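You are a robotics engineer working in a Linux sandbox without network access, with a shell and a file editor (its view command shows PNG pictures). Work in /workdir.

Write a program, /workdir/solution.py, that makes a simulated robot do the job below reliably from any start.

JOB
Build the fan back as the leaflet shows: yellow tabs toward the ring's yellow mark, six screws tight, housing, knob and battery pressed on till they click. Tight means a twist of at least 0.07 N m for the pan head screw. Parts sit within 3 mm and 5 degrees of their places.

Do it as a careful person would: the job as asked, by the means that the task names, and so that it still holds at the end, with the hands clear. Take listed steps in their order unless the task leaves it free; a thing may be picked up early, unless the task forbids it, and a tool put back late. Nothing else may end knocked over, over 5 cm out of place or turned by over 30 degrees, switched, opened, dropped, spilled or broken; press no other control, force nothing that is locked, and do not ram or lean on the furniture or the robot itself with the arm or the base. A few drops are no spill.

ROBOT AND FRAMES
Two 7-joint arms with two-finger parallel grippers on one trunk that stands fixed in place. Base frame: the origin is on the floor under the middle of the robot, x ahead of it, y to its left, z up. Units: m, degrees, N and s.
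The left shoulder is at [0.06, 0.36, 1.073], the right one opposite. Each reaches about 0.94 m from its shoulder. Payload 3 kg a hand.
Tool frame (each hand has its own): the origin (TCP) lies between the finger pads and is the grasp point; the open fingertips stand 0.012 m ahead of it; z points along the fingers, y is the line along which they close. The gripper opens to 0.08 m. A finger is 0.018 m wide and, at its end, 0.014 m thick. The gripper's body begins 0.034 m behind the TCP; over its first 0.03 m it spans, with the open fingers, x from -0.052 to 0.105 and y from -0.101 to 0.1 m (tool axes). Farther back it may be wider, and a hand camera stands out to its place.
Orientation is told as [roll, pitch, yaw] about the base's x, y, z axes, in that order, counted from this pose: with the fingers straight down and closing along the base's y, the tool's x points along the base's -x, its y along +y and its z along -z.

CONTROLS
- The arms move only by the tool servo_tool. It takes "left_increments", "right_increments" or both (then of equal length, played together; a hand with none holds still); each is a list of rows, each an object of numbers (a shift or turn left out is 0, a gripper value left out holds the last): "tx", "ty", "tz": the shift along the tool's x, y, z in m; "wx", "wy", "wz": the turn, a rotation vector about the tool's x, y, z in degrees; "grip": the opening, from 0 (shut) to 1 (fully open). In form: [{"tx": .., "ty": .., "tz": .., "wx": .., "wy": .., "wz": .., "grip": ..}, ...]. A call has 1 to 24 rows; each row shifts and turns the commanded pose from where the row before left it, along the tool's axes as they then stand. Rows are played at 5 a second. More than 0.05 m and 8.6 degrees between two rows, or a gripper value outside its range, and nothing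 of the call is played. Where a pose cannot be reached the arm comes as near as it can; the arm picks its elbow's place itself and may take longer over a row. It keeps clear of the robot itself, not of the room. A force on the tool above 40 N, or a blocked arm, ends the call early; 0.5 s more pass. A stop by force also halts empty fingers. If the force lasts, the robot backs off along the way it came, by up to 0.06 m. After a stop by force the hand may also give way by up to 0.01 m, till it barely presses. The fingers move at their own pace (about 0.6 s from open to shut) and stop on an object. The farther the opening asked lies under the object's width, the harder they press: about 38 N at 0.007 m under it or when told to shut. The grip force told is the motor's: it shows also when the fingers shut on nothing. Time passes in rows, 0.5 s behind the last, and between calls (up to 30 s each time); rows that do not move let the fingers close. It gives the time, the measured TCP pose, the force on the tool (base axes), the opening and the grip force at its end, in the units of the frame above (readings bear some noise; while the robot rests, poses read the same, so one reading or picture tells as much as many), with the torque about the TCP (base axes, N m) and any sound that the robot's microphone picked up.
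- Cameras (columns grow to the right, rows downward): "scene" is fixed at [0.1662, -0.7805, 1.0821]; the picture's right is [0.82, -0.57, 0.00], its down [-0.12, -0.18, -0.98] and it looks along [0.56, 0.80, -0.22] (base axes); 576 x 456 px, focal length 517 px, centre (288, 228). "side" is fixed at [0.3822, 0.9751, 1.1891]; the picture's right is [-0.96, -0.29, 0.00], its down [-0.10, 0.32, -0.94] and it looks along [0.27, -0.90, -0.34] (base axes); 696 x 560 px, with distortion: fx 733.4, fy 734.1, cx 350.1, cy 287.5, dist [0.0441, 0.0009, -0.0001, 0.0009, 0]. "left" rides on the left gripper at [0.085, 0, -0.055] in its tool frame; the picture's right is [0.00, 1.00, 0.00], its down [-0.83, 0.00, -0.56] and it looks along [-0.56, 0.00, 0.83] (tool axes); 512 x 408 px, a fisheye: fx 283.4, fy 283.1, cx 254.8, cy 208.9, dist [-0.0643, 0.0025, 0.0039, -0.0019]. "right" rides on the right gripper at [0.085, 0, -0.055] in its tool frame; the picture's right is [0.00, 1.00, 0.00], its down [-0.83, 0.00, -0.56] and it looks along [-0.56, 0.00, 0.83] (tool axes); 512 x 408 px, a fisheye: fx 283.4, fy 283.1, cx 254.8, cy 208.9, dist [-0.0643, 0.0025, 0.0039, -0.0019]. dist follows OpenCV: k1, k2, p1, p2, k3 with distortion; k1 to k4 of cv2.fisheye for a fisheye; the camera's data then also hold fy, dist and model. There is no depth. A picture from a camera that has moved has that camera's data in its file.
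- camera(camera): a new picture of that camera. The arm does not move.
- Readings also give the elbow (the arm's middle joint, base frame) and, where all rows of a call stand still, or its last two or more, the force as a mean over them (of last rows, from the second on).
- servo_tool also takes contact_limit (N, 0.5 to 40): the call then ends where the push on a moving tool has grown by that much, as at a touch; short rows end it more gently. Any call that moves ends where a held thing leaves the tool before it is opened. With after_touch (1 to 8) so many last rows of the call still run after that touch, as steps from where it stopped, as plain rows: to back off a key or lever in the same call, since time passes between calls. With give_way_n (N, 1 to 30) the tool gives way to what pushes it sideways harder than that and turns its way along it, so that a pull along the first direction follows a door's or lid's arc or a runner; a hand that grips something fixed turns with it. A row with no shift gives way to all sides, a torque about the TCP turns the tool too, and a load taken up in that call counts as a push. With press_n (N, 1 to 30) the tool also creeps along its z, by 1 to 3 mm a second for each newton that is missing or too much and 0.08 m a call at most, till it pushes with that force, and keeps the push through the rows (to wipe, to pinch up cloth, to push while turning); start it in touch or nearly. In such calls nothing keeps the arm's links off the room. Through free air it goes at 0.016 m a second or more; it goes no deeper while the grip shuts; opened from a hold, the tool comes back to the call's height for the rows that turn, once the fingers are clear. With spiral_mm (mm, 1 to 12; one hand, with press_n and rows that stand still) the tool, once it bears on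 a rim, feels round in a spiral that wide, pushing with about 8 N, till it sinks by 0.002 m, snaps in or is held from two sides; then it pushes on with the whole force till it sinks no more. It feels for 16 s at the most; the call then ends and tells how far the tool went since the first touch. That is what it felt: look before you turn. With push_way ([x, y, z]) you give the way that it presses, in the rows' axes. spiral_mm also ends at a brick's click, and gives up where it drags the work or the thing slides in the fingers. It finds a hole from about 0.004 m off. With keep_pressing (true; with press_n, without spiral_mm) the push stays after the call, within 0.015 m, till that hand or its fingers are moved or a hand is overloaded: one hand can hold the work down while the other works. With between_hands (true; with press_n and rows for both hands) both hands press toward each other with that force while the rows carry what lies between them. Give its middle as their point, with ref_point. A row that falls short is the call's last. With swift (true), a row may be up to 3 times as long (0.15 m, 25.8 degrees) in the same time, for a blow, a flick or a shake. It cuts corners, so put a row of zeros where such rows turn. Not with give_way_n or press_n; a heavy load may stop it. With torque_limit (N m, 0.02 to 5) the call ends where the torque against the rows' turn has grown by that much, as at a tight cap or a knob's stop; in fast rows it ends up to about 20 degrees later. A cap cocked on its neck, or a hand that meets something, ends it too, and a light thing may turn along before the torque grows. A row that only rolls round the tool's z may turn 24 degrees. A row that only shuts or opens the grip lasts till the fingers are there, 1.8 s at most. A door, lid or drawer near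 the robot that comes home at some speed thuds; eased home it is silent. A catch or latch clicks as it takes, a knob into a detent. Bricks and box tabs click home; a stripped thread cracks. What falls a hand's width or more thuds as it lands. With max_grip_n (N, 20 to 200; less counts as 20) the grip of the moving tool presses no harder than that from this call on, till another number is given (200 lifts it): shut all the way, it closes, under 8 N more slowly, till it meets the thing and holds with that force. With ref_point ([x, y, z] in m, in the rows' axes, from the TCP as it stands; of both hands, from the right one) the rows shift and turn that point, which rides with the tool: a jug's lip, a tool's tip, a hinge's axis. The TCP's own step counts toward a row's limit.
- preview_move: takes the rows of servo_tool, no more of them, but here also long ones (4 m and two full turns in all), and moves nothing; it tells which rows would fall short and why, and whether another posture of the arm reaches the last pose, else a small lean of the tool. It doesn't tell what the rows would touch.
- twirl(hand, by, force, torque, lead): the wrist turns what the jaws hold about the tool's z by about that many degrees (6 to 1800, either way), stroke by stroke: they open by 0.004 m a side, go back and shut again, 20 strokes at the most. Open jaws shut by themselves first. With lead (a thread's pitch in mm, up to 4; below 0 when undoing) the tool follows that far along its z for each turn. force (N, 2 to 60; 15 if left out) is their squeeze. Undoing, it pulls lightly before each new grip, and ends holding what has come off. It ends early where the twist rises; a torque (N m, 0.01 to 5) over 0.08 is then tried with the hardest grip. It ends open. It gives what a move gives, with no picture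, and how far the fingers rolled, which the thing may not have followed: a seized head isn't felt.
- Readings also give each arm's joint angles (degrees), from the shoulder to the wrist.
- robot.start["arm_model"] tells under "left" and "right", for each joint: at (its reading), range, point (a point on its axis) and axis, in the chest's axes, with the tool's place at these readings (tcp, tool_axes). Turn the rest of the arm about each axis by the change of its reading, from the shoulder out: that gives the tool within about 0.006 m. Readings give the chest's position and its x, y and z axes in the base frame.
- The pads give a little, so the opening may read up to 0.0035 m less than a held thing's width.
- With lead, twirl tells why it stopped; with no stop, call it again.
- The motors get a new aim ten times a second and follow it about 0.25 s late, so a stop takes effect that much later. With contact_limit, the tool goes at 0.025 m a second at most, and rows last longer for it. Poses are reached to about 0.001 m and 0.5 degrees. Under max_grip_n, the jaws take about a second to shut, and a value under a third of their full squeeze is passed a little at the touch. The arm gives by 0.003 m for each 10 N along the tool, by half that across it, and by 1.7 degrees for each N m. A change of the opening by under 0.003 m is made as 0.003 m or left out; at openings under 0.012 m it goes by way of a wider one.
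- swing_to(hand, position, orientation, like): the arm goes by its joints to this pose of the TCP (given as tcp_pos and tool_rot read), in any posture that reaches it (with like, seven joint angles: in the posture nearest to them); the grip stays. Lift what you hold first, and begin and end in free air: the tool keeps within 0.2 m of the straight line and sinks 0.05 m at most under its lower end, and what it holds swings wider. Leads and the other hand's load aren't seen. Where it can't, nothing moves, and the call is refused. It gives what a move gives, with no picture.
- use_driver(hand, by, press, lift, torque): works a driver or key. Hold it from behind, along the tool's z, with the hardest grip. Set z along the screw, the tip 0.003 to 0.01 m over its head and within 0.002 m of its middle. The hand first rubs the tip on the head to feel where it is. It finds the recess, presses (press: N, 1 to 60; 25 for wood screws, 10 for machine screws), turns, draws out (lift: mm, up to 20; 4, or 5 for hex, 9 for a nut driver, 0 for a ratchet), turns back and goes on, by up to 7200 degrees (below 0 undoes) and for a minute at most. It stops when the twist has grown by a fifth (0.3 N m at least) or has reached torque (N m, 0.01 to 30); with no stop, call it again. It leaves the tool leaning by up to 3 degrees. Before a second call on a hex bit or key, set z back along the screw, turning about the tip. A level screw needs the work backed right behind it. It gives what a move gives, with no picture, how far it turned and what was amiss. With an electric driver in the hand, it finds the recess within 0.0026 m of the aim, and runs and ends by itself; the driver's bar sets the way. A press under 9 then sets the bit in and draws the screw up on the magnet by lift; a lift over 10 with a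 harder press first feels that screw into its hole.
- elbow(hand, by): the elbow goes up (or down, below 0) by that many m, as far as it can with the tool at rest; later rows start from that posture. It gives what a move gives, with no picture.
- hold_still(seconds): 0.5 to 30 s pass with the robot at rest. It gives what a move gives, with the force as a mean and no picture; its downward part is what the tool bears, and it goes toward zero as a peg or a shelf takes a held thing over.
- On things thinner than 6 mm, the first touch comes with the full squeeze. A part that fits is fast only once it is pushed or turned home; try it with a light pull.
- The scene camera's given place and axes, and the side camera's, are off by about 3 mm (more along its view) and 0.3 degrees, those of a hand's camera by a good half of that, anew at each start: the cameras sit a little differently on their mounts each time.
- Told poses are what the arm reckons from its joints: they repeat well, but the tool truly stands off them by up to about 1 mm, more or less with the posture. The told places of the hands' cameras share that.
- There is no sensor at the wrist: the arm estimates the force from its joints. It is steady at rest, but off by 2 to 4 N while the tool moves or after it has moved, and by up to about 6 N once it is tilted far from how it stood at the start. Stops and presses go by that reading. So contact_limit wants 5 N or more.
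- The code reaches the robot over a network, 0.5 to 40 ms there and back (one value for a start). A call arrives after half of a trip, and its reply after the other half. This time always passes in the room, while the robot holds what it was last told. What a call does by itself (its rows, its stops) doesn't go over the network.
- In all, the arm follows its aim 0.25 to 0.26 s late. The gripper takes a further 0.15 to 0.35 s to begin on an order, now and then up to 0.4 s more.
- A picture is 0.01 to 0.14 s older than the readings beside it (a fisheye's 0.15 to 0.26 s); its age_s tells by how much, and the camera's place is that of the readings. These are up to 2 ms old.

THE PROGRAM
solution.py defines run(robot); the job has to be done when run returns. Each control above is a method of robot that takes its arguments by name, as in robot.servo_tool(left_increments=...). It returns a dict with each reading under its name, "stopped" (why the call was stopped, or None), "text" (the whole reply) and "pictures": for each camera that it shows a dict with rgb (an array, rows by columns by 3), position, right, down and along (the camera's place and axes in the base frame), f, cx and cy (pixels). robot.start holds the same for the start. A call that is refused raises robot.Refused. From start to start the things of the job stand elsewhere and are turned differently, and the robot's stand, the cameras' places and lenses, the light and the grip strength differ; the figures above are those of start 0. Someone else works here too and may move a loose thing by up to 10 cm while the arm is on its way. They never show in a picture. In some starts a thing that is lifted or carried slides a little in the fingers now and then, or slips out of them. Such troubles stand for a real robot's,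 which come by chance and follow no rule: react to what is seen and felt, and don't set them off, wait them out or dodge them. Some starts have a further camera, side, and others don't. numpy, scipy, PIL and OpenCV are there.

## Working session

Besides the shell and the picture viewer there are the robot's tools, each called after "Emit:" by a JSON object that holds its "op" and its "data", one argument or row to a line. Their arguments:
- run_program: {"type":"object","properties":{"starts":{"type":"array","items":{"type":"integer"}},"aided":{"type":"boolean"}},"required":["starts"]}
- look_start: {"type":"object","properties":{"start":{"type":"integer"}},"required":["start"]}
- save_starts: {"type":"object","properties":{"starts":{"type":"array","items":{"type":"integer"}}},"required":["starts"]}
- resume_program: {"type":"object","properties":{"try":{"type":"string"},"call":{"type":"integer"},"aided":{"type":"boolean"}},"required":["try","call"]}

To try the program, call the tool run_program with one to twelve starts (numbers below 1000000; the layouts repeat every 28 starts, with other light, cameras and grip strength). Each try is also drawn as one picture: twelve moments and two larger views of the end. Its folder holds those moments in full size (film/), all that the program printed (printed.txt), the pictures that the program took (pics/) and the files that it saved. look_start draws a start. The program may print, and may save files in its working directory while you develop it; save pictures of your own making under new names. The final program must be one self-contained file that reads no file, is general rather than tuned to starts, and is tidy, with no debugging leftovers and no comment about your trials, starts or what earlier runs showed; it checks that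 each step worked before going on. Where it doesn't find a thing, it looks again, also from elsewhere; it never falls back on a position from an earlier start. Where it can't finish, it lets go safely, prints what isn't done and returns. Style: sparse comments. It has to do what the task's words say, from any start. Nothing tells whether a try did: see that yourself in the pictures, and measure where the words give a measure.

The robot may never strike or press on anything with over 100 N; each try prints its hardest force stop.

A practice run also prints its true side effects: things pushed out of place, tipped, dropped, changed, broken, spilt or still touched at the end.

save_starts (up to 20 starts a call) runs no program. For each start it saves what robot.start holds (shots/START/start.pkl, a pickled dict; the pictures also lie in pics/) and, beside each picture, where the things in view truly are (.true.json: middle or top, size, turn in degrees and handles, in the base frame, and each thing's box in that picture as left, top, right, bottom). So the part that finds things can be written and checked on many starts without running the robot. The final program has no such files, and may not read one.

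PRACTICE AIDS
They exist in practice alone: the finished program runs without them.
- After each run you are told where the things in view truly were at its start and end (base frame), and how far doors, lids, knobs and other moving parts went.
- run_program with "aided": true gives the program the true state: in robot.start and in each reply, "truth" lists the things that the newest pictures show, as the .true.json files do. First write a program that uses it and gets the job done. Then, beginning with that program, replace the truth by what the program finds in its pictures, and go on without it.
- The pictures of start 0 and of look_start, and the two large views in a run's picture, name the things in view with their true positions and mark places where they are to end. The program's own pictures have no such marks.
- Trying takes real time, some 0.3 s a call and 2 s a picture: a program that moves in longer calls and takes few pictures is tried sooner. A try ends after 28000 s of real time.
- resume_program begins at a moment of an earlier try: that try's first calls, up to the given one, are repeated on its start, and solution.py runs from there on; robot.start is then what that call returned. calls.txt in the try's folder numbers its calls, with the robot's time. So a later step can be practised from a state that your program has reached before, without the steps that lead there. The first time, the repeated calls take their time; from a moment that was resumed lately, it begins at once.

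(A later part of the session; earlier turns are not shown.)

```bash
cd /workdir && cat prog/b_wsight.py prog/c_arm.py
```

```text
def edge_points(view, ends, inside, spacing=3.0):
    """Points along edges, with their normals in the picture, which point towards `inside`."""
    span = np.cumsum(np.append(0, np.minimum(length(np.diff(view.pixel(ends), axis=1))[:, 0], 500) + 1e-9))
    at = np.arange(spacing / 2, span[-1], spacing)
    index = np.searchsorted(span, at) - 1
    along = ends[index, 1] - ends[index, 0]
    points = ends[index, 0] + along * ((at - span[index]) / np.diff(span)[index])[:, None]
    pixels = view.pixel(points)
    normals = (view.pixel(points + along * 0.01) - pixels)[:, ::-1] * (1, -1)
    inward = np.sum(normals * (view.pixel(points + (inside - points) * 0.01) - pixels), 1)
    return points, normals * (np.sign(inward) / length(normals))[:, None]


def visible_outline(view, solids, frame, others):
    """Points, normals and tones of the part of an outline that the view should show."""
    eye = apply(inverse(frame), view.eye)
    pieces = []
    for number, solid in enumerate(solids):
        if solid.tone is not None:
            points, normals = edge_points(view, apply(frame, solid.outline(eye)), apply(frame, solid.points.mean(0)))
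            pieces.append(np.hstack([points, normals, np.tile([*solid.tone, number], (len(points), 1))]))
    found = np.vstack(pieces)
    found = found[view.frames(view.pixel(found[:, :3]), 4)]
    column, row = view.pixel(found[:, :3]).astype(int).T
    found = found[view.open_pixels[row, column] > 0]
    for group, place in [(solids, frame)] + [(other.solids, other.pose) for other in others]:
        points, eye = apply(inverse(place), found[:, :3]), apply(inverse(place), view.eye)
        hidden = np.zeros(len(found), bool)
        for number, solid in enumerate(group):
            if solid.opaque:
                hidden |= solid.hides(points, eye, 0.0002) & (found[:, 8] != number) if place is frame \
                    else solid.hides(points, eye, -0.001)
        found = found[~hidden]
    return found[:, :3], found[:, 3:5], found[:, 5:8]


def edge_strength(view, points, normals, tones, reach, step):
    """From 0 to 1, how much of an edge there is at each step along each normal."""
    offsets = np.arange(-reach, reach + 1) * step
    line = view.pixel(points)[:, None] + normals[:, None] * offsets[:, None]
    colour = sum(cv2.remap(view.rgb, (line + side * normals[:, None, ::-1] * (1, -1)).astype(np.float32), None,
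                           cv2.INTER_LINEAR, borderMode=cv2.BORDER_REPLICATE) for side in (-1, 0, 1)) / 3
    level = ndimage.gaussian_filter1d(colour, 2.5 / step, 1) + 14
    rise = ndimage.gaussian_filter1d(colour, 0.7 / step, 1, order=1) / step / level
    grey = rise.mean(2)
    either = np.sqrt(grey ** 2 + 3 * np.sum((rise - grey[..., None]) ** 2, 2))
    signed = np.maximum(np.einsum('ijk,ik->ij', rise, tones), 0)
    strength = np.where(tones.any(1)[:, None], signed, either) * level.mean(2)
    return strength / (ndimage.maximum_filter1d(strength, int(5 / step) | 1, 1) + 0.04 * level.mean(2))


def align(outline, frame, views, motions, pivot=(0, 0, 0)):
    """Moves a frame by up to each of the motions (shift, turn) until its outline lies on edges."""
    motions = np.array(motions, float)
    count = {1: 41, 2: 25, 3: 15}.get(len(motions), 9)
    trials = np.array(list(product(np.linspace(-1, 1, count), repeat=len(motions))), np.float32)
    for _ in range(4):
        centre, score, total = apply(frame, pivot), np.zeros(len(trials)), 0
        for view in views:
            points, normals, tones = outline(view, frame)
            if len(points) < 6:
                continue
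            points, normals, tones = (a[::len(a) // 400 + 1] for a in (points, normals, tones))
            moves = motions[:, None, :3] + np.cross(np.radians(motions[:, None, 3:]), points - centre)
            rates = np.sum((view.pixel(points + moves * 0.01) - view.pixel(points)) * normals, 2) * 100
            widest = np.abs(rates).sum(0).max()
            step = np.clip(widest / 30, 0.12, 1.0)
            reach = int((widest + 6) / step)
            strength = edge_strength(view, points, normals, tones, reach, step)
            blur = np.median(length(rates.T)) / count / step
            strength = ndimage.gaussian_filter1d(strength, max(0.6 * blur, 0.01), 1)
            score += strength[np.arange(len(points)), np.rint(trials @ rates / step).astype(int) + reach].sum(1)
            total += len(points)
        if not total:
            return frame, 0.0
        move = trials[np.argmax(score / total - 0.002 * length(trials) ** 2)] @ motions
        frame = shifted(swivelled(frame, centre, move[3:]), move[:3])
        motions = motions / 3.3
    return frame, score.max() / total


def sliding(shift, yaw=0):
    return [(shift, 0, 0, 0, 0, 0), (0, shift, 0, 0, 0, 0)] + [(0, 0, 0, 0, 0, yaw)] * bool(yaw)


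def fit(solids, frame, views, motions, others=(), pivot=(0, 0, 0)):
    return align(lambda view, trial: visible_outline(view, solids, trial, others), frame, views, motions, pivot)


PAD_EDGES = np.array([[(9, 40.5, 9.4), (9, 48.5, 9.4)], [(9, 49.2, 8.5), (9, 49.2, -4.5)],
                      [(9, 47.3, -6.3), (9, 40.0, -14.0)], [(9, 38.5, -14.7), (9, 33.5, -14.7)]]) / 1000


def lens_shift(view):
    """How far a camera sits from its told place, from where it shows the pads of the open fingers."""
    def pads(_, tool):
        found = [edge_points(view, apply(tool, PAD_EDGES * (1, side, 1)), apply(tool, (0.009, 0.041 * side, -0.003)), 1.5)
                 for side in (1, -1)]
        points, normals = map(np.vstack, zip(*found))
        return points, normals, np.tile(DARK, (len(points), 1))
    axes = view.tool[:3, :3]
    motions = [(*axes @ shift, 0, 0, 0) for shift in [(0, .007, 0), (.004, 0, .0055), (-.008, 0, .006)]]
    return (view.tool - align(pads, view.tool, [view], motions)[0])[:3, 3] @ axes


def plane_points(centre, half, cell, height):
    x, y = (centre[i] + np.arange(-int(half[i] / cell), int(half[i] / cell) + 1) * cell for i in (0, 1))
    return np.stack(np.meshgrid(x, y, [height]), -1)[:, :, 0].astype(np.float32)


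def shadow(view, corners, points):
    """The polygon that a solid covers in a horizontal grid, in sixteenths of a cell."""
    drop = np.maximum(view.eye[2] - corners[:, 2], 0.01)
    cast = view.eye + (corners - view.eye) * ((view.eye[2] - points[0, 0, 2]) / drop)[:, None]
    cell = points[0, 1, 0] - points[0, 0, 0]
    return cv2.convexHull(np.rint((cast - points[0, 0])[:, :2] / cell * 16).astype(np.int32))


def unhidden(view, points, others):
    """1 at the points of a horizontal grid that none of the others hides."""
    clear = np.ones(points.shape[:2], np.uint8)
    for thing in others:
        frame = thing.pose
        for solid in thing.solids:
            corners = apply(frame, solid.points)
            if corners[:, 2].max() > points[0, 0, 2] - 0.002:
                corners[:, 2] = np.maximum(corners[:, 2], points[0, 0, 2] - 0.003)
                cv2.fillConvexPoly(clear, shadow(view, corners, points), 0, shift=4)
    return clear


def votes(views, points, colour, others):
    """For each point, how many views show that colour, the mat, and anything at all."""
    return sum(view.sample(np.dstack([view.colours[colour], view.colours['mat'], view.open_pixels]), points)
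               * unhidden(view, points, others)[..., None] for view in views)


def off_mat(views, points, others):
    """Where the views show neither the mat nor one of the others, specks aside."""
    _, mat, seen = np.moveaxis(votes(views, points, 'mat', others), 2, 0)
    return ndimage.binary_opening(mat < 0.4 * seen, np.ones((5, 5)))


def backdrop(points, foreign, behind):
    """Wedges that cover what stands at the back of the mat, such as the leaflet."""
    wedges = []
    for line, taken in zip(points[::3], foreign[::3] & (points[::3, :, 0] > behind)):
        if taken.any():
            x, y, _ = line[taken.argmax()]
            wedges.append(Solid([(x + back, y + side, BENCH + up) for side in (-0.02, 0.02)
                                 for back, up in ((-0.005, 0), (0.17, 0.27), (0.2, 0.27), (0.2, 0))]))
    return wedges


# The colours of each kind's cross-sections, by their height in mm.
CUES = {
    'block': [(12, 'blue')], 'full stand': [(62, 'wood'), (135, 'orange'), (160, 'yellow'), (212, 'orange')],
    'ring': [(20, 'grey'), (27.4, 'yellow')],
    'guard': [(66, 'yellow'), (66, 'grey')], 'housing': [(14, 'grey')], 'battery': [(16, 'grey'), (38, 'grey')],
    'handle': [(1.5, 'grey'), (39, 'grey')], 'knob': [(10, 'orange')],
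}


def likely_poses(kind, views, centre, half, floor, others, count=4):
    """The best matches of a kind's cross-sections with the colours seen."""
    cell, yaws = 0.003, np.arange(0, 360, 10 if kind != 'knob' else 360)
    radius = radius_of(SHAPES[kind]) + 0.012
    scores = 0
    for height, colour in CUES[kind]:
        points = plane_points(centre, half, cell, floor + height / 1000)
        seen = votes(views, points, colour, others)
        seen = seen[..., 0] / (seen @ np.float32([0.7, 1.7, 0.3]) + 0.1)
        patch = plane_points((0, 0), (radius, radius), cell, height / 1000)
        inside = np.any([solid.distance(patch) < 0 for solid in SHAPES[kind]
                         if solid.tone and (solid.tone == YELLOW) == (colour == 'yellow')], 0)
        border = ndimage.binary_dilation(inside, iterations=3) & ~inside
        pattern = (inside / inside.sum() - border / border.sum()).astype(np.float32)
        middle = (len(pattern) // 2,) * 2
        scores += np.array([cv2.filter2D(seen, -1, cv2.warpAffine(
            pattern, cv2.getRotationMatrix2D(middle, -float(yaw), 1), pattern.shape)) for yaw in yaws])
    scores /= len(CUES[kind])
    for _ in range(count):
        k, row, column = np.unravel_index(scores.argmax(), scores.shape)
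        yield flat([*points[row, column, :2], floor], yaws[k]), scores[k, row, column]
        scores[np.abs(wrap(yaws - yaws[k])) < 45, max(row - 6, 0):row + 7, max(column - 6, 0):column + 7] = -1


def best_views(views, point, count=4):
    seeing = [view for view in views if view.sample(view.open_pixels, point[None, None])[0, 0] > 0.5]
    return sorted(seeing, key=lambda view: length(view.eye - point))[:count]


def find(kind, views, centre, half, floor, others):
    """The pose of a thing of that kind in the region, or None."""
    solids, results = SHAPES[kind], []
    for frame, match in likely_poses(kind, views, centre, half, floor, others):
        if match > 0.2:
            for shift in (max(0.01, radius_of(solids) / 10), 0.006):
                frame, score = fit(solids, frame, best_views(views, frame[:3, 3]), sliding(shift, 7), others)
            results.append((score + 0.3 * match, score, match, frame))
    if results:
        _, score, match, frame = max(results, key=lambda result: result[0])
        note('find', kind, [np.round(r[1:3], 2).tolist() for r in results])
        if score > 0.42:
            return frame
    return None


def label_is_reversed(view, battery):
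    """The battery's large lettering belongs on its +y half."""
    top = view.sample(view.log.mean(2), apply(battery, plane_points((0, 0), (0.021, 0.015), 0.0003, 0.044)))
    ink = np.abs(top - np.median(top, 0)).mean(1)
    return ink[len(ink) // 2:].sum() < ink[:len(ink) // 2].sum()


def lying_screw(neck, heading):
    """A screw's frame has its origin at the tip. It lies on the rim of its head and on its tip."""
    return flat(neck, heading) @ pose(axes=turn((0, -79.1, 0))) @ pose((0, 0, -0.012))


def inverted_screw(foot):
    return pose(foot + UP * 0.018, turn((180, 0, 0)))


def metal_map(view, points, support, others):
    """How grey each point looks against what it lies on (the mat if support is None), and where that shows."""
    cell = points[0, 1, 0] - points[0, 0, 0]
    clear = unhidden(view, points, others)
    if support is not None:
        corners = apply(support.pose, support.solids[0].points)
        top = shadow(view, corners[corners[:, 2] > BENCH + 0.005], points)
        clear &= cv2.fillConvexPoly(np.zeros_like(clear), top, 1, shift=4)
    clear = cv2.erode(clear, np.ones((int(0.0024 / cell) + 2 | 1,) * 2, np.uint8)) > 0
    clear &= view.sample(view.open_pixels, points) > 0.99
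    colour = 'mat' if support is None else 'blue' if support.kind == 'block' else 'wood'
    ground = clear & (view.sample(view.colours[colour], points) > 0.9)
    if ground.sum() < 50:
        return np.zeros(clear.shape, np.float32), ground
    rgb = view.sample(view.rgb, points) + 3
    tint = rgb / rgb.sum(2, keepdims=True)
    usual = np.median(tint[ground], 0)
    return np.clip((tint - usual) @ (1 / 3 - usual) / np.sum((1 / 3 - usual) ** 2), 0, 0.85) * clear, clear


def top_of(support):
    return BENCH + (0 if support is None else support.solids[0].points[:, 2].max())


def screw_spots(views, centre, half, support, others):
    """Places where the views show a speck of metal, the clearest first."""
    points = plane_points(centre, half, 0.001, top_of(support) + 0.003)
    metal, weight = 0, 1e-6
    for view in views:
        grey, clear = metal_map(view, points, support, others)
        worth = clear * (view.eye[2] - BENCH) ** 2 / length(points - view.eye) ** 5 / 20
        metal, weight = metal + cv2.GaussianBlur(grey, (0, 0), 1.5) * worth, weight + worth
    metal = metal / (weight + 0.05)
    labels, _ = ndimage.label(metal > 0.33)
    spots = []
    for number, area in enumerate(ndimage.find_objects(labels), 1):
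        amount = metal[area] * (labels[area] == number)
        if amount.sum() > 12 and max(amount.shape) < 42:
            spots.append((amount.sum(), np.tensordot(amount, points[area], 2) / amount.sum()))
    note('spots', [int(s[0]) for s in spots])
    return [spot for _, spot in sorted(spots, key=lambda item: -item[0])]


def fit_loose_screw(view, spot, support, others):
    """The pose of a screw that lies, or stands on its head, near the spot, and how well it matches."""
    floor = top_of(support)
    points = plane_points(spot, (0.025, 0.025), 0.0003, floor + 0.003)
    metal, clear = metal_map(view, points, support, others)
    nearby = cv2.GaussianBlur(metal, (0, 0), 9) * np.exp(-(length(points - spot) / 0.025) ** 2)
    if nearby.max() < 0.12:
        return None, 0.0
    middle = points.reshape(-1, 3)[nearby.argmax()]
    clear &= length(points - middle) < 0.018

    def placed(x):
        foot = np.array([middle[0] + x[0] / 1000, middle[1] + x[1] / 1000, floor])
        return lying_screw(foot + UP * 0.0041, x[2] * 10) if len(x) == 3 else inverted_screw(foot)

    def mismatch(x):
        drawn = np.zeros(metal.shape, np.uint8)
        for solid in SHAPES['screw']:
            cv2.fillConvexPoly(drawn, shadow(view, apply(placed(x), solid.points), points), 255, cv2.LINE_AA, 4)
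        drawn = cv2.GaussianBlur(drawn.astype(np.float32), (0, 0), 1.5)[clear]
        return -np.corrcoef(drawn, metal[clear])[0, 1] if drawn.any() else 0.0

    lying = sorted(([np.cos(h * np.pi / 18), np.sin(h * np.pi / 18), h] for h in np.arange(0, 36, 1.5)), key=mismatch)
    results = [minimize(mismatch, x, method='Nelder-Mead', options={
        'initial_simplex': np.vstack([x, x + np.eye(len(x))]), 'xatol': 0.03, 'fatol': 1e-3})
        for x in (lying[0], [lying[0][0] * 4, lying[0][1] * 4, lying[0][2] + 18], [0, 0])]
    note('screw fit', [round(-r.fun, 2) for r in results])
    best = min(results, key=lambda result: result.fun)
    return placed(best.x), -best.fun


class Chain:
    """The kinematics of one arm, for many poses at once."""

    def __init__(self, model, chest):
        self.at, self.limits = np.array(model['at']), np.array(model['range']) + (1.0, -1.0)
        self.limits[3, 0] = 34
        self.axes = np.array(model['axis']) @ chest[:3, :3].T
        self.axes /= length(self.axes)[:, None]
        self.points = apply(chest, model['point'])
        self.tool = chest @ pose(model['tcp'], Rotation.from_matrix(np.array(model['tool_axes']).T).as_matrix())
        self.shoulder = self.points[1]
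        self.base_sense, self.roll_sense = np.sign(self.axes[0, 2]), -np.sign(self.axes[6] @ self.tool[:3, 2])

    def bearing(self, tools):
        offset = tools[..., :3, 3] - self.shoulder
        return np.degrees(np.arctan2(offset[..., 1], offset[..., 0]))

    def forward(self, joints):
        frame = np.tile(np.eye(4), (len(joints), 1, 1))
        axes, points = [], []
        for axis, point, angle in zip(self.axes, self.points, (joints - self.at).T):
            axes.append(frame[:, :3, :3] @ axis)
            points.append(apply(frame, point))
            step = np.tile(np.eye(4), (len(joints), 1, 1))
            step[:, :3, :3] = turn(np.outer(angle, axis))
            step[:, :3, 3] = point - step[:, :3, :3] @ point
            frame = frame @ step
        return frame @ self.tool, np.stack(axes, 1), np.stack(points, 1)

    def solve(self, tools, spare=3):
        """Joint angles with the elbow on top where possible, and whether they reach the poses."""
        low, high = self.limits[:, 0] + spare, self.limits[:, 1] - spare
        bearing, middle = self.bearing(tools), self.limits[6].mean()
        joints = np.tile([0.0, 20.0, 0.0, 100.0, 0.0, 60.0, 0.0], (len(tools), 1))
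        joints[:, 0] = bearing * self.base_sense
        joints[:, 6] = middle + wrap((tool_angles(tools)[:, 2] - bearing) * self.roll_sense - middle)
        free = np.tile([1.0, 1, 0, 1, 1, 1, 1], (len(tools), 1))
        for count in range(28):
            reached, axes, points = self.forward(joints)
            twist = Rotation.from_matrix(tools[:, :3, :3] @ np.swapaxes(reached[:, :3, :3], 1, 2)).as_rotvec()
            error = np.hstack([tools[:, :3, 3] - reached[:, :3, 3], twist * 0.3])
            if length(error).max() < 1e-4:
                break
            rates = np.concatenate([np.cross(axes, reached[:, None, :3, 3] - points), axes * 0.3], 2) * free[..., None]
            gram = np.swapaxes(rates, 1, 2) @ rates + np.eye(6) * (2e-5 + 0.05 * length(error) ** 2)[:, None, None]
            step = np.degrees((rates @ np.linalg.solve(gram, error[..., None]))[..., 0])
            wanted = joints + step / np.maximum(1, np.abs(step).max(1) / 25)[:, None]
            joints = np.clip(wanted, low, high)
            if count >= 10:
                free = ((joints > low) & (joints < high)).astype(float)
        return joints, (length(error) < 5e-4) & (np.abs(joints[:, 2]) < 40)

    def strain(self, joints):
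        room = np.minimum(joints - self.limits[:, 0], self.limits[:, 1] - joints)
        return np.sum(np.maximum(1 - room / 16, 0) ** 2, 1) * 2.5 + (joints[:, 2] / 30) ** 2

    def underside(self, joints):
        """Points under the wrist and the forearm."""
        _, axes, points = self.forward(joints)
        wrist, elbow, across = points[:, 5], points[:, 3], axes[:, 5]
        centres = np.stack([wrist + (elbow - wrist) * along + across * side
                            for along in (0, .15, .3, .5, .7) for side in (-.075, 0, .075)], 1)
        ball = np.array([v / length(v) for v in np.array(list(product((-1, 0, 1), (-1, 0, 1), (-1, 0)))) if v.any()])
        return (centres[:, :, None] + ball * 0.056).reshape(len(joints), -1, 3)


class Hand:
    """One arm with its gripper. `aim` is the pose that it was last told to take."""

    def __init__(self, link, side):
        self.link, self.side = link, side
        start = link.reply
        self.chain = Chain(start['arm_model'][side], pose(start['chest position'], np.array(start['chest axes']).T))
        self.aim = self.pose
        self.lens_shift, self.grasp = np.zeros(3), None

    def reading(self, name):
        return np.array(self.link.reply[f'{self.side}_{name}'], float)

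    @property
    def pose(self):
        roll, pitch, yaw = self.reading('tool_rot')
        return pose(self.reading('tcp_pos'), tool_axes(yaw, pitch, roll))

    @property
    def width(self):
        return float(self.reading('width'))

    @staticmethod
    def rows(start, poses, pace=0.045):
        rows = []
        for end in poses:
            spin = Rotation.from_matrix(start[:3, :3].T @ end[:3, :3]).as_rotvec(degrees=True)
            count = int(max(1, np.ceil(apart(start, end) / pace), np.ceil(length(spin) / 8.4)))
            for i in range(count):
                shift = (end - start)[:3, 3] / count @ (start[:3, :3] @ turn(spin * i / count))
                rows.append(dict(zip(('tx', 'ty', 'tz', 'wx', 'wy', 'wz'), map(float, [*shift, *spin / count]))))
            start = end
        return rows

    def play(self, rows, **options):
        for first in range(0, len(rows), 24):
            reply = self.link.call('servo_tool', **{f'{self.side}_increments': rows[first:first + 24]}, **options)
            why = reply['stopped'] or ''
            if 'out of reach' in reply['text']:
                self.aim = self.pose
                raise Setback(f'the {self.side} arm fell short')
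            if 'left the tool' in why or 'passed its limit' in why or 'blocked' in why or why and not options:
                self.aim = self.pose
                raise Setback(why)
            if why:
                break
        return reply

    def follow(self, poses, pace=0.045, onward=()):
        rows = self.rows(self.aim, poses, pace) + self.rows(poses[-1], onward)
        self.aim = [*poses, *onward][-1]
        self.play(rows)

    def lift(self, by, pace=0.015):
        self.follow([shifted(self.aim, UP * by)], pace)

    def settle(self, points, tolerance=0.0006):
        """Corrects the hand until those points of the tool stand where they were told to."""
        for _ in range(3):
            if length(apply(self.aim, points) - apply(self.pose, points)).max() < tolerance:
                break
            self.play([{key: 0.8 * value for key, value in row.items()} for row in self.rows(self.pose, [self.aim])])

    def catch_up(self):
        self.aim = at_height(self.aim, self.pose[2, 3])

    def lower(self, height, pace=0.003, force=6):
        """Goes down until the TCP is at that height; tells whether it touched something first."""
        end = at_height(self.aim, height)
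        rows, self.aim = self.rows(self.aim, [end], pace), end
        touched = self.play(rows, contact_limit=force)['stopped'] is not None
        if touched:
            self.catch_up()
        return touched

    def press(self, force, rows=5, **options):
        reply = self.play([{'tz': 0.0}] * rows, press_n=force, push_way=(-self.aim[2, :3]).tolist(), **options)
        if reply['stopped']:
            self.aim = self.pose
        self.catch_up()
        return reply

    def grip(self, opening):
        self.play([{'grip': float(np.clip(opening / 0.08, 0, 1))}])

    def open_wide(self):
        if self.width < 0.078:
            self.grip(0.08)

    def straighten(self):
        """Gives the arm the posture that was planned for its pose."""
        joints = self.chain.solve(self.aim[None], spare=0)[0][0]
        note('drift', joints - self.reading('joint angles'))
        if np.abs(joints - self.reading('joint angles')).max() > 15:
            reply = self.link.call('swing_to', hand=self.side, position=self.aim[:3, 3].tolist(),
                                   orientation=tool_angles(self.aim).tolist(), like=joints.tolist())
            if reply['stopped']:
                self.aim = self.pose
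                raise Setback(reply['stopped'])

    def picture(self):
        self.play([{'tz': 0.0}])
        picture = self.link.call('camera', camera=self.side)['pictures'][self.side]
        return View(picture, self.width, self.lens_shift)


class Link:
    """The robot, and its newest readings."""

    def __init__(self, robot):
        self.robot, self.reply = robot, dict(robot.start)

    def call(self, name, **arguments):
        try:
            reply = getattr(self.robot, name)(**arguments)
        except self.robot.Refused as refusal:
            raise Setback(f'{name} was refused: {refusal}') from refusal
        self.reply.update(reply)
        return reply
```

```bash
cd /workdir && cat prog/d_plan.py prog/e_work.py
```

```text
# `before` and `after` are the tool's pose in the thing's frame before and after the fingers shut.
Grasp = namedtuple('Grasp', 'before after widths opening cost')
Plan = namedtuple('Plan', 'cost hand grasp goal')


def pinch(point, yaw, pitch):
    """The tool's pose with the lowest edge of the fingers at the point, which is in mm."""
    lean = np.radians(abs(pitch))
    return pose((point + UP * (12.5 * np.cos(lean) + 9 * np.sin(lean))) / 1000, tool_axes(yaw, pitch))


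def grasps(point, yaws, pitches, width, opening, cost=0.0, lean=25):
    return [Grasp(tool, tool, (width / 1000 - 0.0035, width / 1000 + 0.002), opening / 1000, cost + (pitch / lean) ** 2)
            for yaw in yaws for pitch in pitches for tool in [pinch(point, yaw, pitch)]]


def across_lying(x, yaw, pitch, aside=0):
    return inverse(lying_screw(UP * 0.0041, 0)) @ pinch(apply(flat((x, 0, 0), yaw), (aside, 0, 0)), yaw, pitch)


GRASPS = {
    'guard': grasps((0, 0, 60), (0, 180), (-20, -10, 0, 10, 20), 36, 60, lean=15)
    + grasps((0, 0, 60), (90, 270), (-20, -10, 0, 10, 20), 44, 66, lean=15),
    'handle': [grasp for y in (0, -20, 20) for grasp in grasps(
        (-11, y, 31), (90, 270), (-32, -22, -12, 0, 12, 22, 32, 42), 12, 32, abs(y) / 20)],
    'housing': grasps((-8, 0, 7), (0, 180), (-30, -20, -10, 0, 10, 20, 30), 55, 74, lean=12)
    + grasps((21, 0, 25), (90, 270), (-24, -12, 0, 12, 24), 64.3, 72, 0.8, 12),
    'knob': grasps((0, 0, 3), (0,), (-30, -20, -10, 0, 10, 20, 30, 40), 23, 40, lean=12),
    'battery': grasps((0, 0, 20), (0, 180), (-30, -20, -10, 0, 10, 20, 30, 40), 50.5, 70, lean=12)
    + grasps((0, 0, 20), (90, 270), (-30, -20, -10, 0, 10, 20, 30, 40), 64.5, 80, 0.5, 12),
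    'driver': grasps((0, 0, 181), (0, 180), (-30,), 42, 76, -1.4),
    'standing screw': [grasp for x in (-4, 0, 4) for grasp in grasps(
        (x, 0, 11), (0,), (-10, 0, 10) if x else (-30, -20, 0, 20, 30), 8.3, 20, abs(x) / 20, 20)],
    'lying screw': [Grasp(*[across_lying(-5.7, 180, 45)] * 2, (0.0065, 0.0095), 0.02, 0)],
    'inverted screw': [],
}
for name in ('knob', 'standing screw'):
    GRASPS[name] = [grasp._replace(before=flat((0, 0, 0), yaw) @ grasp.before)
                    for grasp in GRASPS[name] for yaw in range(0, 360, 15)]

# These only serve to lay a screw down elsewhere: a lying one turns between the pads, an inverted one is tipped over.
ROUGH_GRASPS = {
    'lying screw': [Grasp(across_lying(5 * askew ** 2 - 2, yaw, pitch, aside), across_lying(-2, round(yaw / 180) * 180, pitch),
                          (0.003, 0.02), 0.018 + 0.012 * askew, 1.5 * askew + (pitch / 50) ** 2 + abs(aside) / 5)
                    for yaw in range(0, 360, 15) for askew in [round(abs(np.sin(np.radians(yaw))), 2)]
                    for pitch in (-24, -12, 0, 15, 30, 42) for aside in ((0, -6, 6) if abs(pitch) < 20 else (0,))],
    'inverted screw': [Grasp(inverse(inverted_screw(np.zeros(3))) @ pinch((0, 0, 0), yaw, pitch),
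                             across_lying(-4, 180 * (then < pitch), then), (0.003, 0.02), 0.022, 0)
                       for yaw in range(0, 360, 15) for pitch, then in ((-20, 30), (0, 42), (28, -20), (42, -10))],
}


def attitude(kind, frame):
    if kind != 'screw':
        return kind
    return 'standing screw' if frame[2, 2] > 0.8 else 'inverted screw' if frame[2, 2] < -0.8 else 'lying screw'


def any_yaw(frame, step=15):
    return np.array([swivelled(frame, frame[:3, 3], UP * yaw) for yaw in range(0, 360, step)])


@lru_cache
def finger_points(opening):
    return surface_points(finger_solids(opening), 0.006)


@lru_cache
def shape_points(kind):
    return surface_points(SHAPES[kind], 0.012)


HAND_POINTS = np.vstack([surface_points(HAND_SOLIDS[:4], 0.012), surface_points(HAND_SOLIDS[4:], 0.024)])


class Relief:
    """How high the things on the bench stand, each widened by several margins."""
    CELL, CORNER, SIZE = 0.0015, np.array([0.0, -0.85]), np.array([900, 1150])
    MARGINS = (0.0015, 0.0045, 0.009, 0.018)

    def __init__(self, things):
        heights = np.full(self.SIZE, BENCH, np.float32)
        for thing in things:
            frame = thing.pose
            for solid in thing.solids:
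                corners = apply(frame, solid.points)
                cells = self.cells(corners)
                low, high = cells.min(0), cells.max(0) + 1
                x, y = (self.CORNER[i] + np.arange(low[i], high[i]) * self.CELL for i in (0, 1))
                top = np.full(high - low, corners[:, 2].max())
                for a, b, c, d in solid.planes @ inverse(frame):
                    if c > 0.1:
                        top = np.minimum(top, -(a * x[:, None] + b * y + d) / c)
                inside = cv2.fillConvexPoly(np.zeros(top.shape, np.uint8), cv2.convexHull((cells - low)[:, ::-1]), 1)
                patch = heights[low[0]:high[0], low[1]:high[1]]
                patch[:] = np.maximum(patch, top * inside)
        self.layers = [cv2.dilate(heights, cv2.getStructuringElement(
            cv2.MORPH_ELLIPSE, (2 * round(margin / self.CELL) + 1,) * 2)) for margin in self.MARGINS]

    def cells(self, points):
        return np.clip((points[..., :2] - self.CORNER) / self.CELL + 0.5, 0, self.SIZE - 1).astype(np.int32)

    def gaps(self, points):
        """For each margin and each set of points, how high the set stays above everything."""
        x, y = np.moveaxis(self.cells(points), -1, 0)
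        return np.array([(points[..., 2] - layer[x, y]).min(-1) for layer in self.layers])

    def rate(self, hand, tools, opening):
        """What it costs to bring the hand down to each of the poses; infinite where it can't be done."""
        chain, costs = hand.chain, np.full(len(tools), np.inf)
        live = np.flatnonzero((length(tools[:, :2, 3] - chain.shoulder[:2]) < 0.94) & (tools[:, 2, 2] < -0.68))
        fingers = self.gaps(apply(tools[live], finger_points(opening))) < -0.0005
        costs[live], live = (0, 1.0, 0.4, 0.1) @ fingers + np.where(fingers[0], np.inf, 0), live[~fingers[0]]
        body = self.gaps(apply(tools[live], HAND_POINTS)) < np.array([[0.002], [0.003], [0.0045], [0.006]])
        costs[live] += (0, 1.5, 0.6, 0.25) @ body + np.where(body[0], np.inf, 0)
        live = live[~body[0]]
        if len(live):
            joints, reached = chain.solve(tools[live])
            reached &= chain.solve(shifted(tools[live], UP * 0.06))[1]
            reached &= self.gaps(chain.underside(joints))[3] > 0.01
            costs[live] += np.where(reached, chain.strain(joints), np.inf)
        return costs

    def rate_grasps(self, hand, frames, choices, placing=False):
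        """Costs of taking a thing from each frame (rows), or of leaving it there, by each grasp (columns)."""
        keys = [((grasp.after if placing else grasp.before).tobytes(), release_of(grasp) if placing else grasp.opening)
                for grasp in choices]
        columns = {}
        for opening in {key[1] for key in keys}:
            group = list({key for key in keys if key[1] == opening})
            tools = np.array([frames @ np.frombuffer(key[0]).reshape(4, 4) for key in group])
            columns.update(zip(group, self.rate(hand, tools.reshape(-1, 4, 4), opening).reshape(len(group), -1)))
        return np.array([columns[key] for key in keys]).reshape(-1, len(frames)).T

    def route(self, hand, goal, points):
        """Poses that lead the hand, with those points of the tool, low over everything to above the goal."""
        chain, start = hand.chain, hand.aim
        first, last = tool_angles(start), tool_angles(goal)
        spin = (chain.solve(goal[None])[0][0, 6] - hand.reading('joint angles')[6]) * chain.roll_sense
        spin += chain.bearing(goal) - chain.bearing(start)
        last[2] = first[2] + spin + wrap(last[2] - first[2] - spin)
        a, b = start[:3, 3], goal[:3, 3]
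        options = []
        for bend in product((0, -0.15, 0.15, -0.35, 0.35), repeat=2):
            count = int(max(length(b - a) / 0.04 + length(bend) / 0.025, length(last - first) / 8.2)) + 2
            t = np.linspace(0, 1, count)[:, None]
            places = a + (b - a) * t + 2 * t * (1 - t) * (*bend, 0)
            tools = np.array([pose(place, tool_axes(*angles[::-1]))
                              for place, angles in zip(places, first + (last - first) * t)])
            heights = places[:, 2] + np.maximum(0.018 - self.gaps(apply(tools, points))[3], 0)
            heights = ndimage.maximum_filter1d(heights, 3)
            heights = np.minimum(np.maximum.accumulate(heights), np.maximum.accumulate(heights[::-1])[::-1])
            options.append((count * 0.02 + length(bend) * 0.1 + heights.max() * 3, at_height(tools, heights)))
        for _, tools in sorted(options, key=lambda option: option[0]):
            joints, reached = chain.solve(tools, spare=0)
            if reached[1:].all() and self.gaps(chain.underside(joints))[3, 1:].min() > 0:
                return tools
        raise Setback(f'there is no way for the {hand.side} arm')


def release_of(grasp):
    return min(grasp.opening, grasp.widths[1] + 0.009)


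PARTS = ('guard', 'housing', 'battery', 'handle', 'knob')
PARKING = {'left': pose((0.36, 0.52, 1.12), tool_axes(0)), 'right': pose((0.36, -0.52, 1.12), tool_axes(0))}

# Rounds of pictures: the hand, its camera's x and y from the middle of the search, the tool's yaw and pitch.
RING_SEARCH = [
    [('left', -0.08, 0.2, 0, 10), ('right', -0.08, -0.2, 0, 10), ('right', 0.05, -0.1, 90, 25)],
    [('right', -0.15, -0.4, 0, 15), ('right', 0.2, -0.3, 120, 25), ('left', -0.15, 0.4, 0, 15), ('left', 0.2, 0.2, -120, 25)],
]
PART_SEARCH = [
    [('left', -0.05, 0.3, 0, 20), ('left', 0.1, 0.4, -110, 20), ('right', -0.2, -0.4, 0, 15), ('right', -0.2, -0.1, 0, 15),
     ('right', 0, -0.45, 80, 15), ('right', 0, -0.15, 90, 25), ('right', 0.15, -0.05, 180, 30),
     ('right', 0.15, -0.25, 170, 30)],
    [('right', 0.2, -0.5, 130, 25), ('right', 0.02, -0.32, 180, 30), ('right', -0.15, -0.25, 90, 30),
     ('right', -0.1, -0.52, 45, 25), ('right', -0.05, 0, 0, 30), ('left', -0.2, 0.15, 0, 25), ('left', 0.15, 0.2, -170, 30)],
]


class Workplace:
    """What is where, and how the hands get about."""

    def __init__(self, robot):
        self.link = Link(robot)
        self.hands = {side: Hand(self.link, side) for side in PARKING}
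        self.hand = self.hands['right']
        self.things, self.screws = {}, []
        self.floor = self.foreign = None

    def __getitem__(self, name):
        return self.things[name]

    def all_but(self, *these):
        return [thing for thing in (*self.things.values(), *self.screws) if not any(map(thing.rides_on, these))]

    def load(self):
        return next((thing for thing in self.all_but() if thing.carrier is self.hand), None)

    def loose_screws(self):
        return [screw for screw in self.screws if screw.carrier is None]

    def loose_parts(self):
        return [self[name] for name in PARTS if self[name].carrier is None]

    # Moving

    def use(self, hand):
        for other in self.hands.values():
            if other is not hand:
                self.park(other)
        self.hand = hand

    def park(self, hand):
        if apart(hand.aim, PARKING[hand.side]) > 0.02:
            self.hand = hand
            self.travel(PARKING[hand.side])

    def travel(self, goal):
        hand, others = self.hand, self.all_but(self.hand)
        points = [apply(inverse(hand.pose) @ thing.pose, shape_points(thing.kind))
                  for thing in self.all_but() if thing not in others]
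        route = Relief(others).route(hand, goal, np.vstack([HAND_POINTS, finger_points(round(hand.width, 2)), *points]))
        hand.follow(route[:1], 0.025, route[1:])
        hand.straighten()
        if apart(hand.aim, goal) > 0.0002:
            hand.follow([goal], 0.018)

    def descend(self, tool, points=((0, 0, 0.012),), opening=None):
        """Brings the hand over the pose and then carefully down to it."""
        hand = self.hand
        if length((tool - hand.aim)[:2, 3]) < 0.006 and angle_between(tool, hand.aim) < 4:
            hand.follow([at_height(tool, hand.aim[2, 3])])
        else:
            self.travel(shifted(tool, UP * 0.035))
        if opening is not None:
            hand.grip(opening)
        if hand.lower(tool[2, 3] + 0.012, 0.005, 12):
            raise Setback('the hand met something on its way down')
        hand.settle(points, 0.0008)
        if hand.lower(tool[2, 3], 0.003, 9):
            raise Setback('the hand met something on its way down')
        hand.settle(points)

    # Looking

    def overlook(self, centre, side, x, y, yaw, pitch):
        self.use(self.hands[side])
        tool = pose((centre[0] + x, centre[1] + y, BENCH + 0.37), tool_axes(yaw, pitch)) @ pose(-LENS[:3, 3])
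        outward = (tool[:3, 3] - self.hand.chain.shoulder) * (1, 1, 0)
        tools = np.array([shifted(tool, outward * (0.55 / length(outward) - 1) * t) for t in np.linspace(0, 1, 20)])
        self.travel(tools[self.hand.chain.solve(tools, spare=8)[1].argmax()])
        self.hand.open_wide()
        return self.hand.picture()

    def look(self, point, near, height=0.14):
        """A picture of the point from that height, with the hand turned as in `near` if that gives a clear view."""
        hand, load = self.hand, self.load()
        axes = [near[:3, :3]]
        if load is None or load.kind == 'screw':
            axes += [tool_axes(yaw, pitch) for yaw in range(0, 360, 30) for pitch in (-30, -15, 0, 25)]
        tools = np.array([pose(near[:3, 3], turned) for turned in axes])
        eyes = apply(tools, LENS[:3, 3])
        tools[:, 2, 3] += np.maximum(point[2] + height - eyes[:, 2], 0.035)
        relief = Relief(self.all_but(hand))
        sight = point + (apply(tools, LENS[:3, 3]) - point)[:, None] * np.linspace(0.06, 0.9, 30)[:, None]
        costs = np.minimum(relief.rate(hand, tools, 0.08), 30) / 2 + angle_between(tools, near) / 45
        self.travel(tools[np.argmin(costs + 8 * (relief.gaps(sight)[1] < 0))])
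        if load is None:
            hand.open_wide()
        return hand.picture()

    def observe(self, thing, near):
        """Looks at a thing and corrects its pose; tells whether it is still about where it was."""
        corners = apply(thing.pose, shape_points(thing.kind))
        view = self.look(np.append(corners.mean(0)[:2], corners[:, 2].max()), near, 0.13 + radius_of(thing.solids) * 0.6)
        return self.update(thing, view)

    def update(self, thing, view):
        others = [other for other in self.all_but() if other is not thing]
        if thing in self.loose_screws():
            support = self.support_of(thing)
            frame, score = fit_loose_screw(view, apply(thing.pose, (0, 0, 0.012)), support, self.all_but(thing, support))
            seen = score > 0.6
        else:
            motions = sliding(0.0025) if thing.kind == 'screw' else sliding(0.005, 3 * (thing.kind != 'knob'))
            frame, score = fit(thing.solids, thing.pose, [view], motions, others)
            seen = score > 0.42
            if seen and thing.kind == 'battery' and thing.carrier is None and label_is_reversed(view, frame):
                frame = frame @ flat((0, 0, 0), 180)
        note('update', thing, view, frame, score, others)
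        if seen:
            thing.put(frame, thing.carrier)
        return seen

    def support_of(self, screw):
        return min((None, self['jig'], self['block'], self['stand']),
                   key=lambda support: abs(top_of(support) + 0.004 - apply(screw.pose, (0, 0, 0.013))[2]))

    def locate(self, name, views, centre, half, floor=BENCH):
        if name not in self.things:
            frame = find(name, views, centre, half, floor, self.all_but())
            if frame is not None:
                self.things[name] = Thing(name, frame)
        return name in self.things

    def find_ring(self):
        views = []
        for side, hand in self.hands.items():
            self.hand = hand
            hand.lift(max(BENCH + 0.33 - hand.aim[2, 3], 0))
            hand.open_wide()
            hand.lens_shift = hand.lens_shift + lens_shift(hand.picture())
            views.append(hand.picture())
        for stops in RING_SEARCH:
            views += [self.overlook((0.62, 0.05), *stop) for stop in stops]
            if self.locate('ring', views, (0.62, 0.05), (0.45, 0.5), BENCH + 0.012):
                self.things['jig'] = Thing('jig', at_height(self['ring'].pose, BENCH))
                return
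        raise Setback('the ring is not to be seen')

    def survey(self):
        """Finds anew everything that lies loose, and the first time also what stands fixed."""
        self.things = {name: thing for name, thing in self.things.items() if name not in PARTS or thing.carrier}
        self.screws = [screw for screw in self.screws if screw.carrier]
        middle, views = self['jig'].place[:2], []
        left, right, whole = (middle + (0, 0.3), (0.35, 0.4)), (middle - (0, 0.3), (0.35, 0.35)), (middle, (0.35, 0.7))
        for number, stops in enumerate(PART_SEARCH):
            views += [self.overlook(middle, *stop) for stop in stops]
            if 'stand' not in self.things and self.locate('full stand', views, *(whole if number else right)):
                frame = self.things.pop('full stand').pose
                self.things.update(stand=Thing('stand', frame), driver=Thing('driver', frame @ DRIVER_SEAT))
            missing = [name for name in ('block', *PARTS) if not self.locate(
                name, views, *(whole if number else left if name == 'guard' else right))]
            missing += ['stand'] * ('stand' not in self.things)
            if not missing:
                self.map_floor(views)
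                missing = self.find_screws(views, *whole)
            if not missing:
                return
        raise Setback(f'not to be seen: {", ".join(missing)}')

    def map_floor(self, views):
        if self.floor is None:
            self.floor = plane_points(self['jig'].place, (0.45, 0.7), 0.005, BENCH)
            self.foreign = off_mat(views, self.floor, self.all_but())
            wedges = backdrop(self.floor, self.foreign, self['jig'].place[0] + 0.16)
            self.things['backdrop'] = Thing('backdrop', np.eye(4), wedges)

    def find_screws(self, views, centre, half):
        found = []
        for support in (None, self['block'], self['jig'], self['stand']):
            others = [thing for thing in self.all_but() if thing is not support]
            region = (centre, half) if support is None else (support.place, (radius_of(support.solids),) * 2)
            if len(self.screws) + len(found) < 6:
                for spot in screw_spots(views, *region, support, others)[:9]:
                    frame, score = max((fit_loose_screw(view, spot, support, others) for view in best_views(views, spot)),
                                       key=lambda result: result[1], default=(None, 0))
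                    if score > 0.6:
                        found.append(Thing('screw', frame))
        if len(self.screws) + len(found) < 6:
            return ['a screw']
        self.screws = (self.screws + found)[:6]
        return []

    # Choosing grasps

    def plan(self, starts, goals, choices, relief):
        """For each start the cheapest way to take the thing from there to one of the goals."""
        best = [Plan(np.inf, None, None, None)] * len(starts)
        for hand in self.hands.values() if choices else ():
            leaving = relief.rate_grasps(hand, goals, choices, placing=True)
            usable = np.flatnonzero(np.isfinite(leaving.min(0)))
            if len(usable):
                costs = relief.rate_grasps(hand, starts, [choices[k] for k in usable])
                costs += [leaving[:, k].min() + choices[k].cost + 0.6 * (hand is not self.hand) for k in usable]
                for number, k in enumerate(costs.argmin(1)):
                    if costs[number, k] < best[number].cost:
                        best[number] = Plan(costs[number, k], hand, choices[usable[k]], goals[leaving[:, usable[k]].argmin()])
        return best

    def free_places(self, thing, relief):
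        """For each of some free spots on the mat, the nearest and roomiest first, the poses the thing can rest in."""
        x, y = np.moveaxis(relief.cells(self.floor), -1, 0)
        room = ndimage.distance_transform_edt(relief.layers[0][x, y] < BENCH + 0.001) * 0.005
        room[ndimage.distance_transform_edt(~self.foreign) * 0.005 < max(radius_of(thing.solids), 0.035)] = 0
        costs = length(self.floor - (thing.place + self['block'].place) / 2) - 2.5 * np.minimum(room, 0.09)
        costs[room < radius_of(thing.solids) * 0.8 + 0.02] = np.inf
        for _ in range(30):
            if np.isfinite(costs.min()):
                spot = self.floor.reshape(-1, 3)[costs.argmin()]
                costs[length(self.floor - spot) < 0.04] = np.inf
                places = any_yaw(lying_screw(spot + UP * 0.0041, 0) if thing.kind == 'screw' else pose(spot), 30)
                places = places[relief.gaps(apply(places, shape_points(thing.kind)))[2] > -0.001]
                if len(places):
                    yield places

    def direct(self, thing, goals):
        choices = GRASPS[attitude(thing.kind, thing.pose)]
        return self.plan(thing.pose[None], goals, choices, Relief(self.all_but(thing)))[0]

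    def taking(self, kind, frames, relief):
        """The grasps by which a thing can be shifted, and what each costs in each of the frames."""
        choices = (GRASPS | ROUGH_GRASPS)[attitude(kind, frames[0])]
        costs = np.min([relief.rate_grasps(hand, frames, choices) for hand in self.hands.values()], 0)
        return choices, costs + [grasp.cost for grasp in choices]

    def difficulty(self, thing, others):
        return self.taking(thing.kind, thing.pose[None], Relief(others))[1].min()

    def detour(self, thing, goals=None, later=()):
        """A plan to lay the thing where it can be taken again, for one of the goals and with the later things there."""
        now, then = Relief(self.all_but(thing)), Relief([*self.all_but(thing), *later])
        choices, (costs,) = self.taking(thing.kind, thing.pose[None], now)
        choices = [choices[k] for k in np.argsort(costs)[:8] if costs[k] < np.inf]
        best = Plan(np.inf, None, None, None)
        for number, places in enumerate(self.free_places(thing, then) if choices else ()):
            if goals is None:
                onward = self.taking(thing.kind, places, then)[1].min(1)
            else:
                onward = [leg.cost for leg in self.plan(places, goals, GRASPS[attitude(thing.kind, places[0])], then)]
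            for k in np.argsort(onward)[:3]:
                if onward[k] < best.cost:
                    leg = self.plan(thing.pose[None], places[k:k + 1], choices, now)[0]
                    if leg.cost + onward[k] + number / 20 < best.cost:
                        best = leg._replace(cost=leg.cost + onward[k] + number / 20)
            if best.cost < costs.min() + 1.5 + number / 4:
                break
        return best
```

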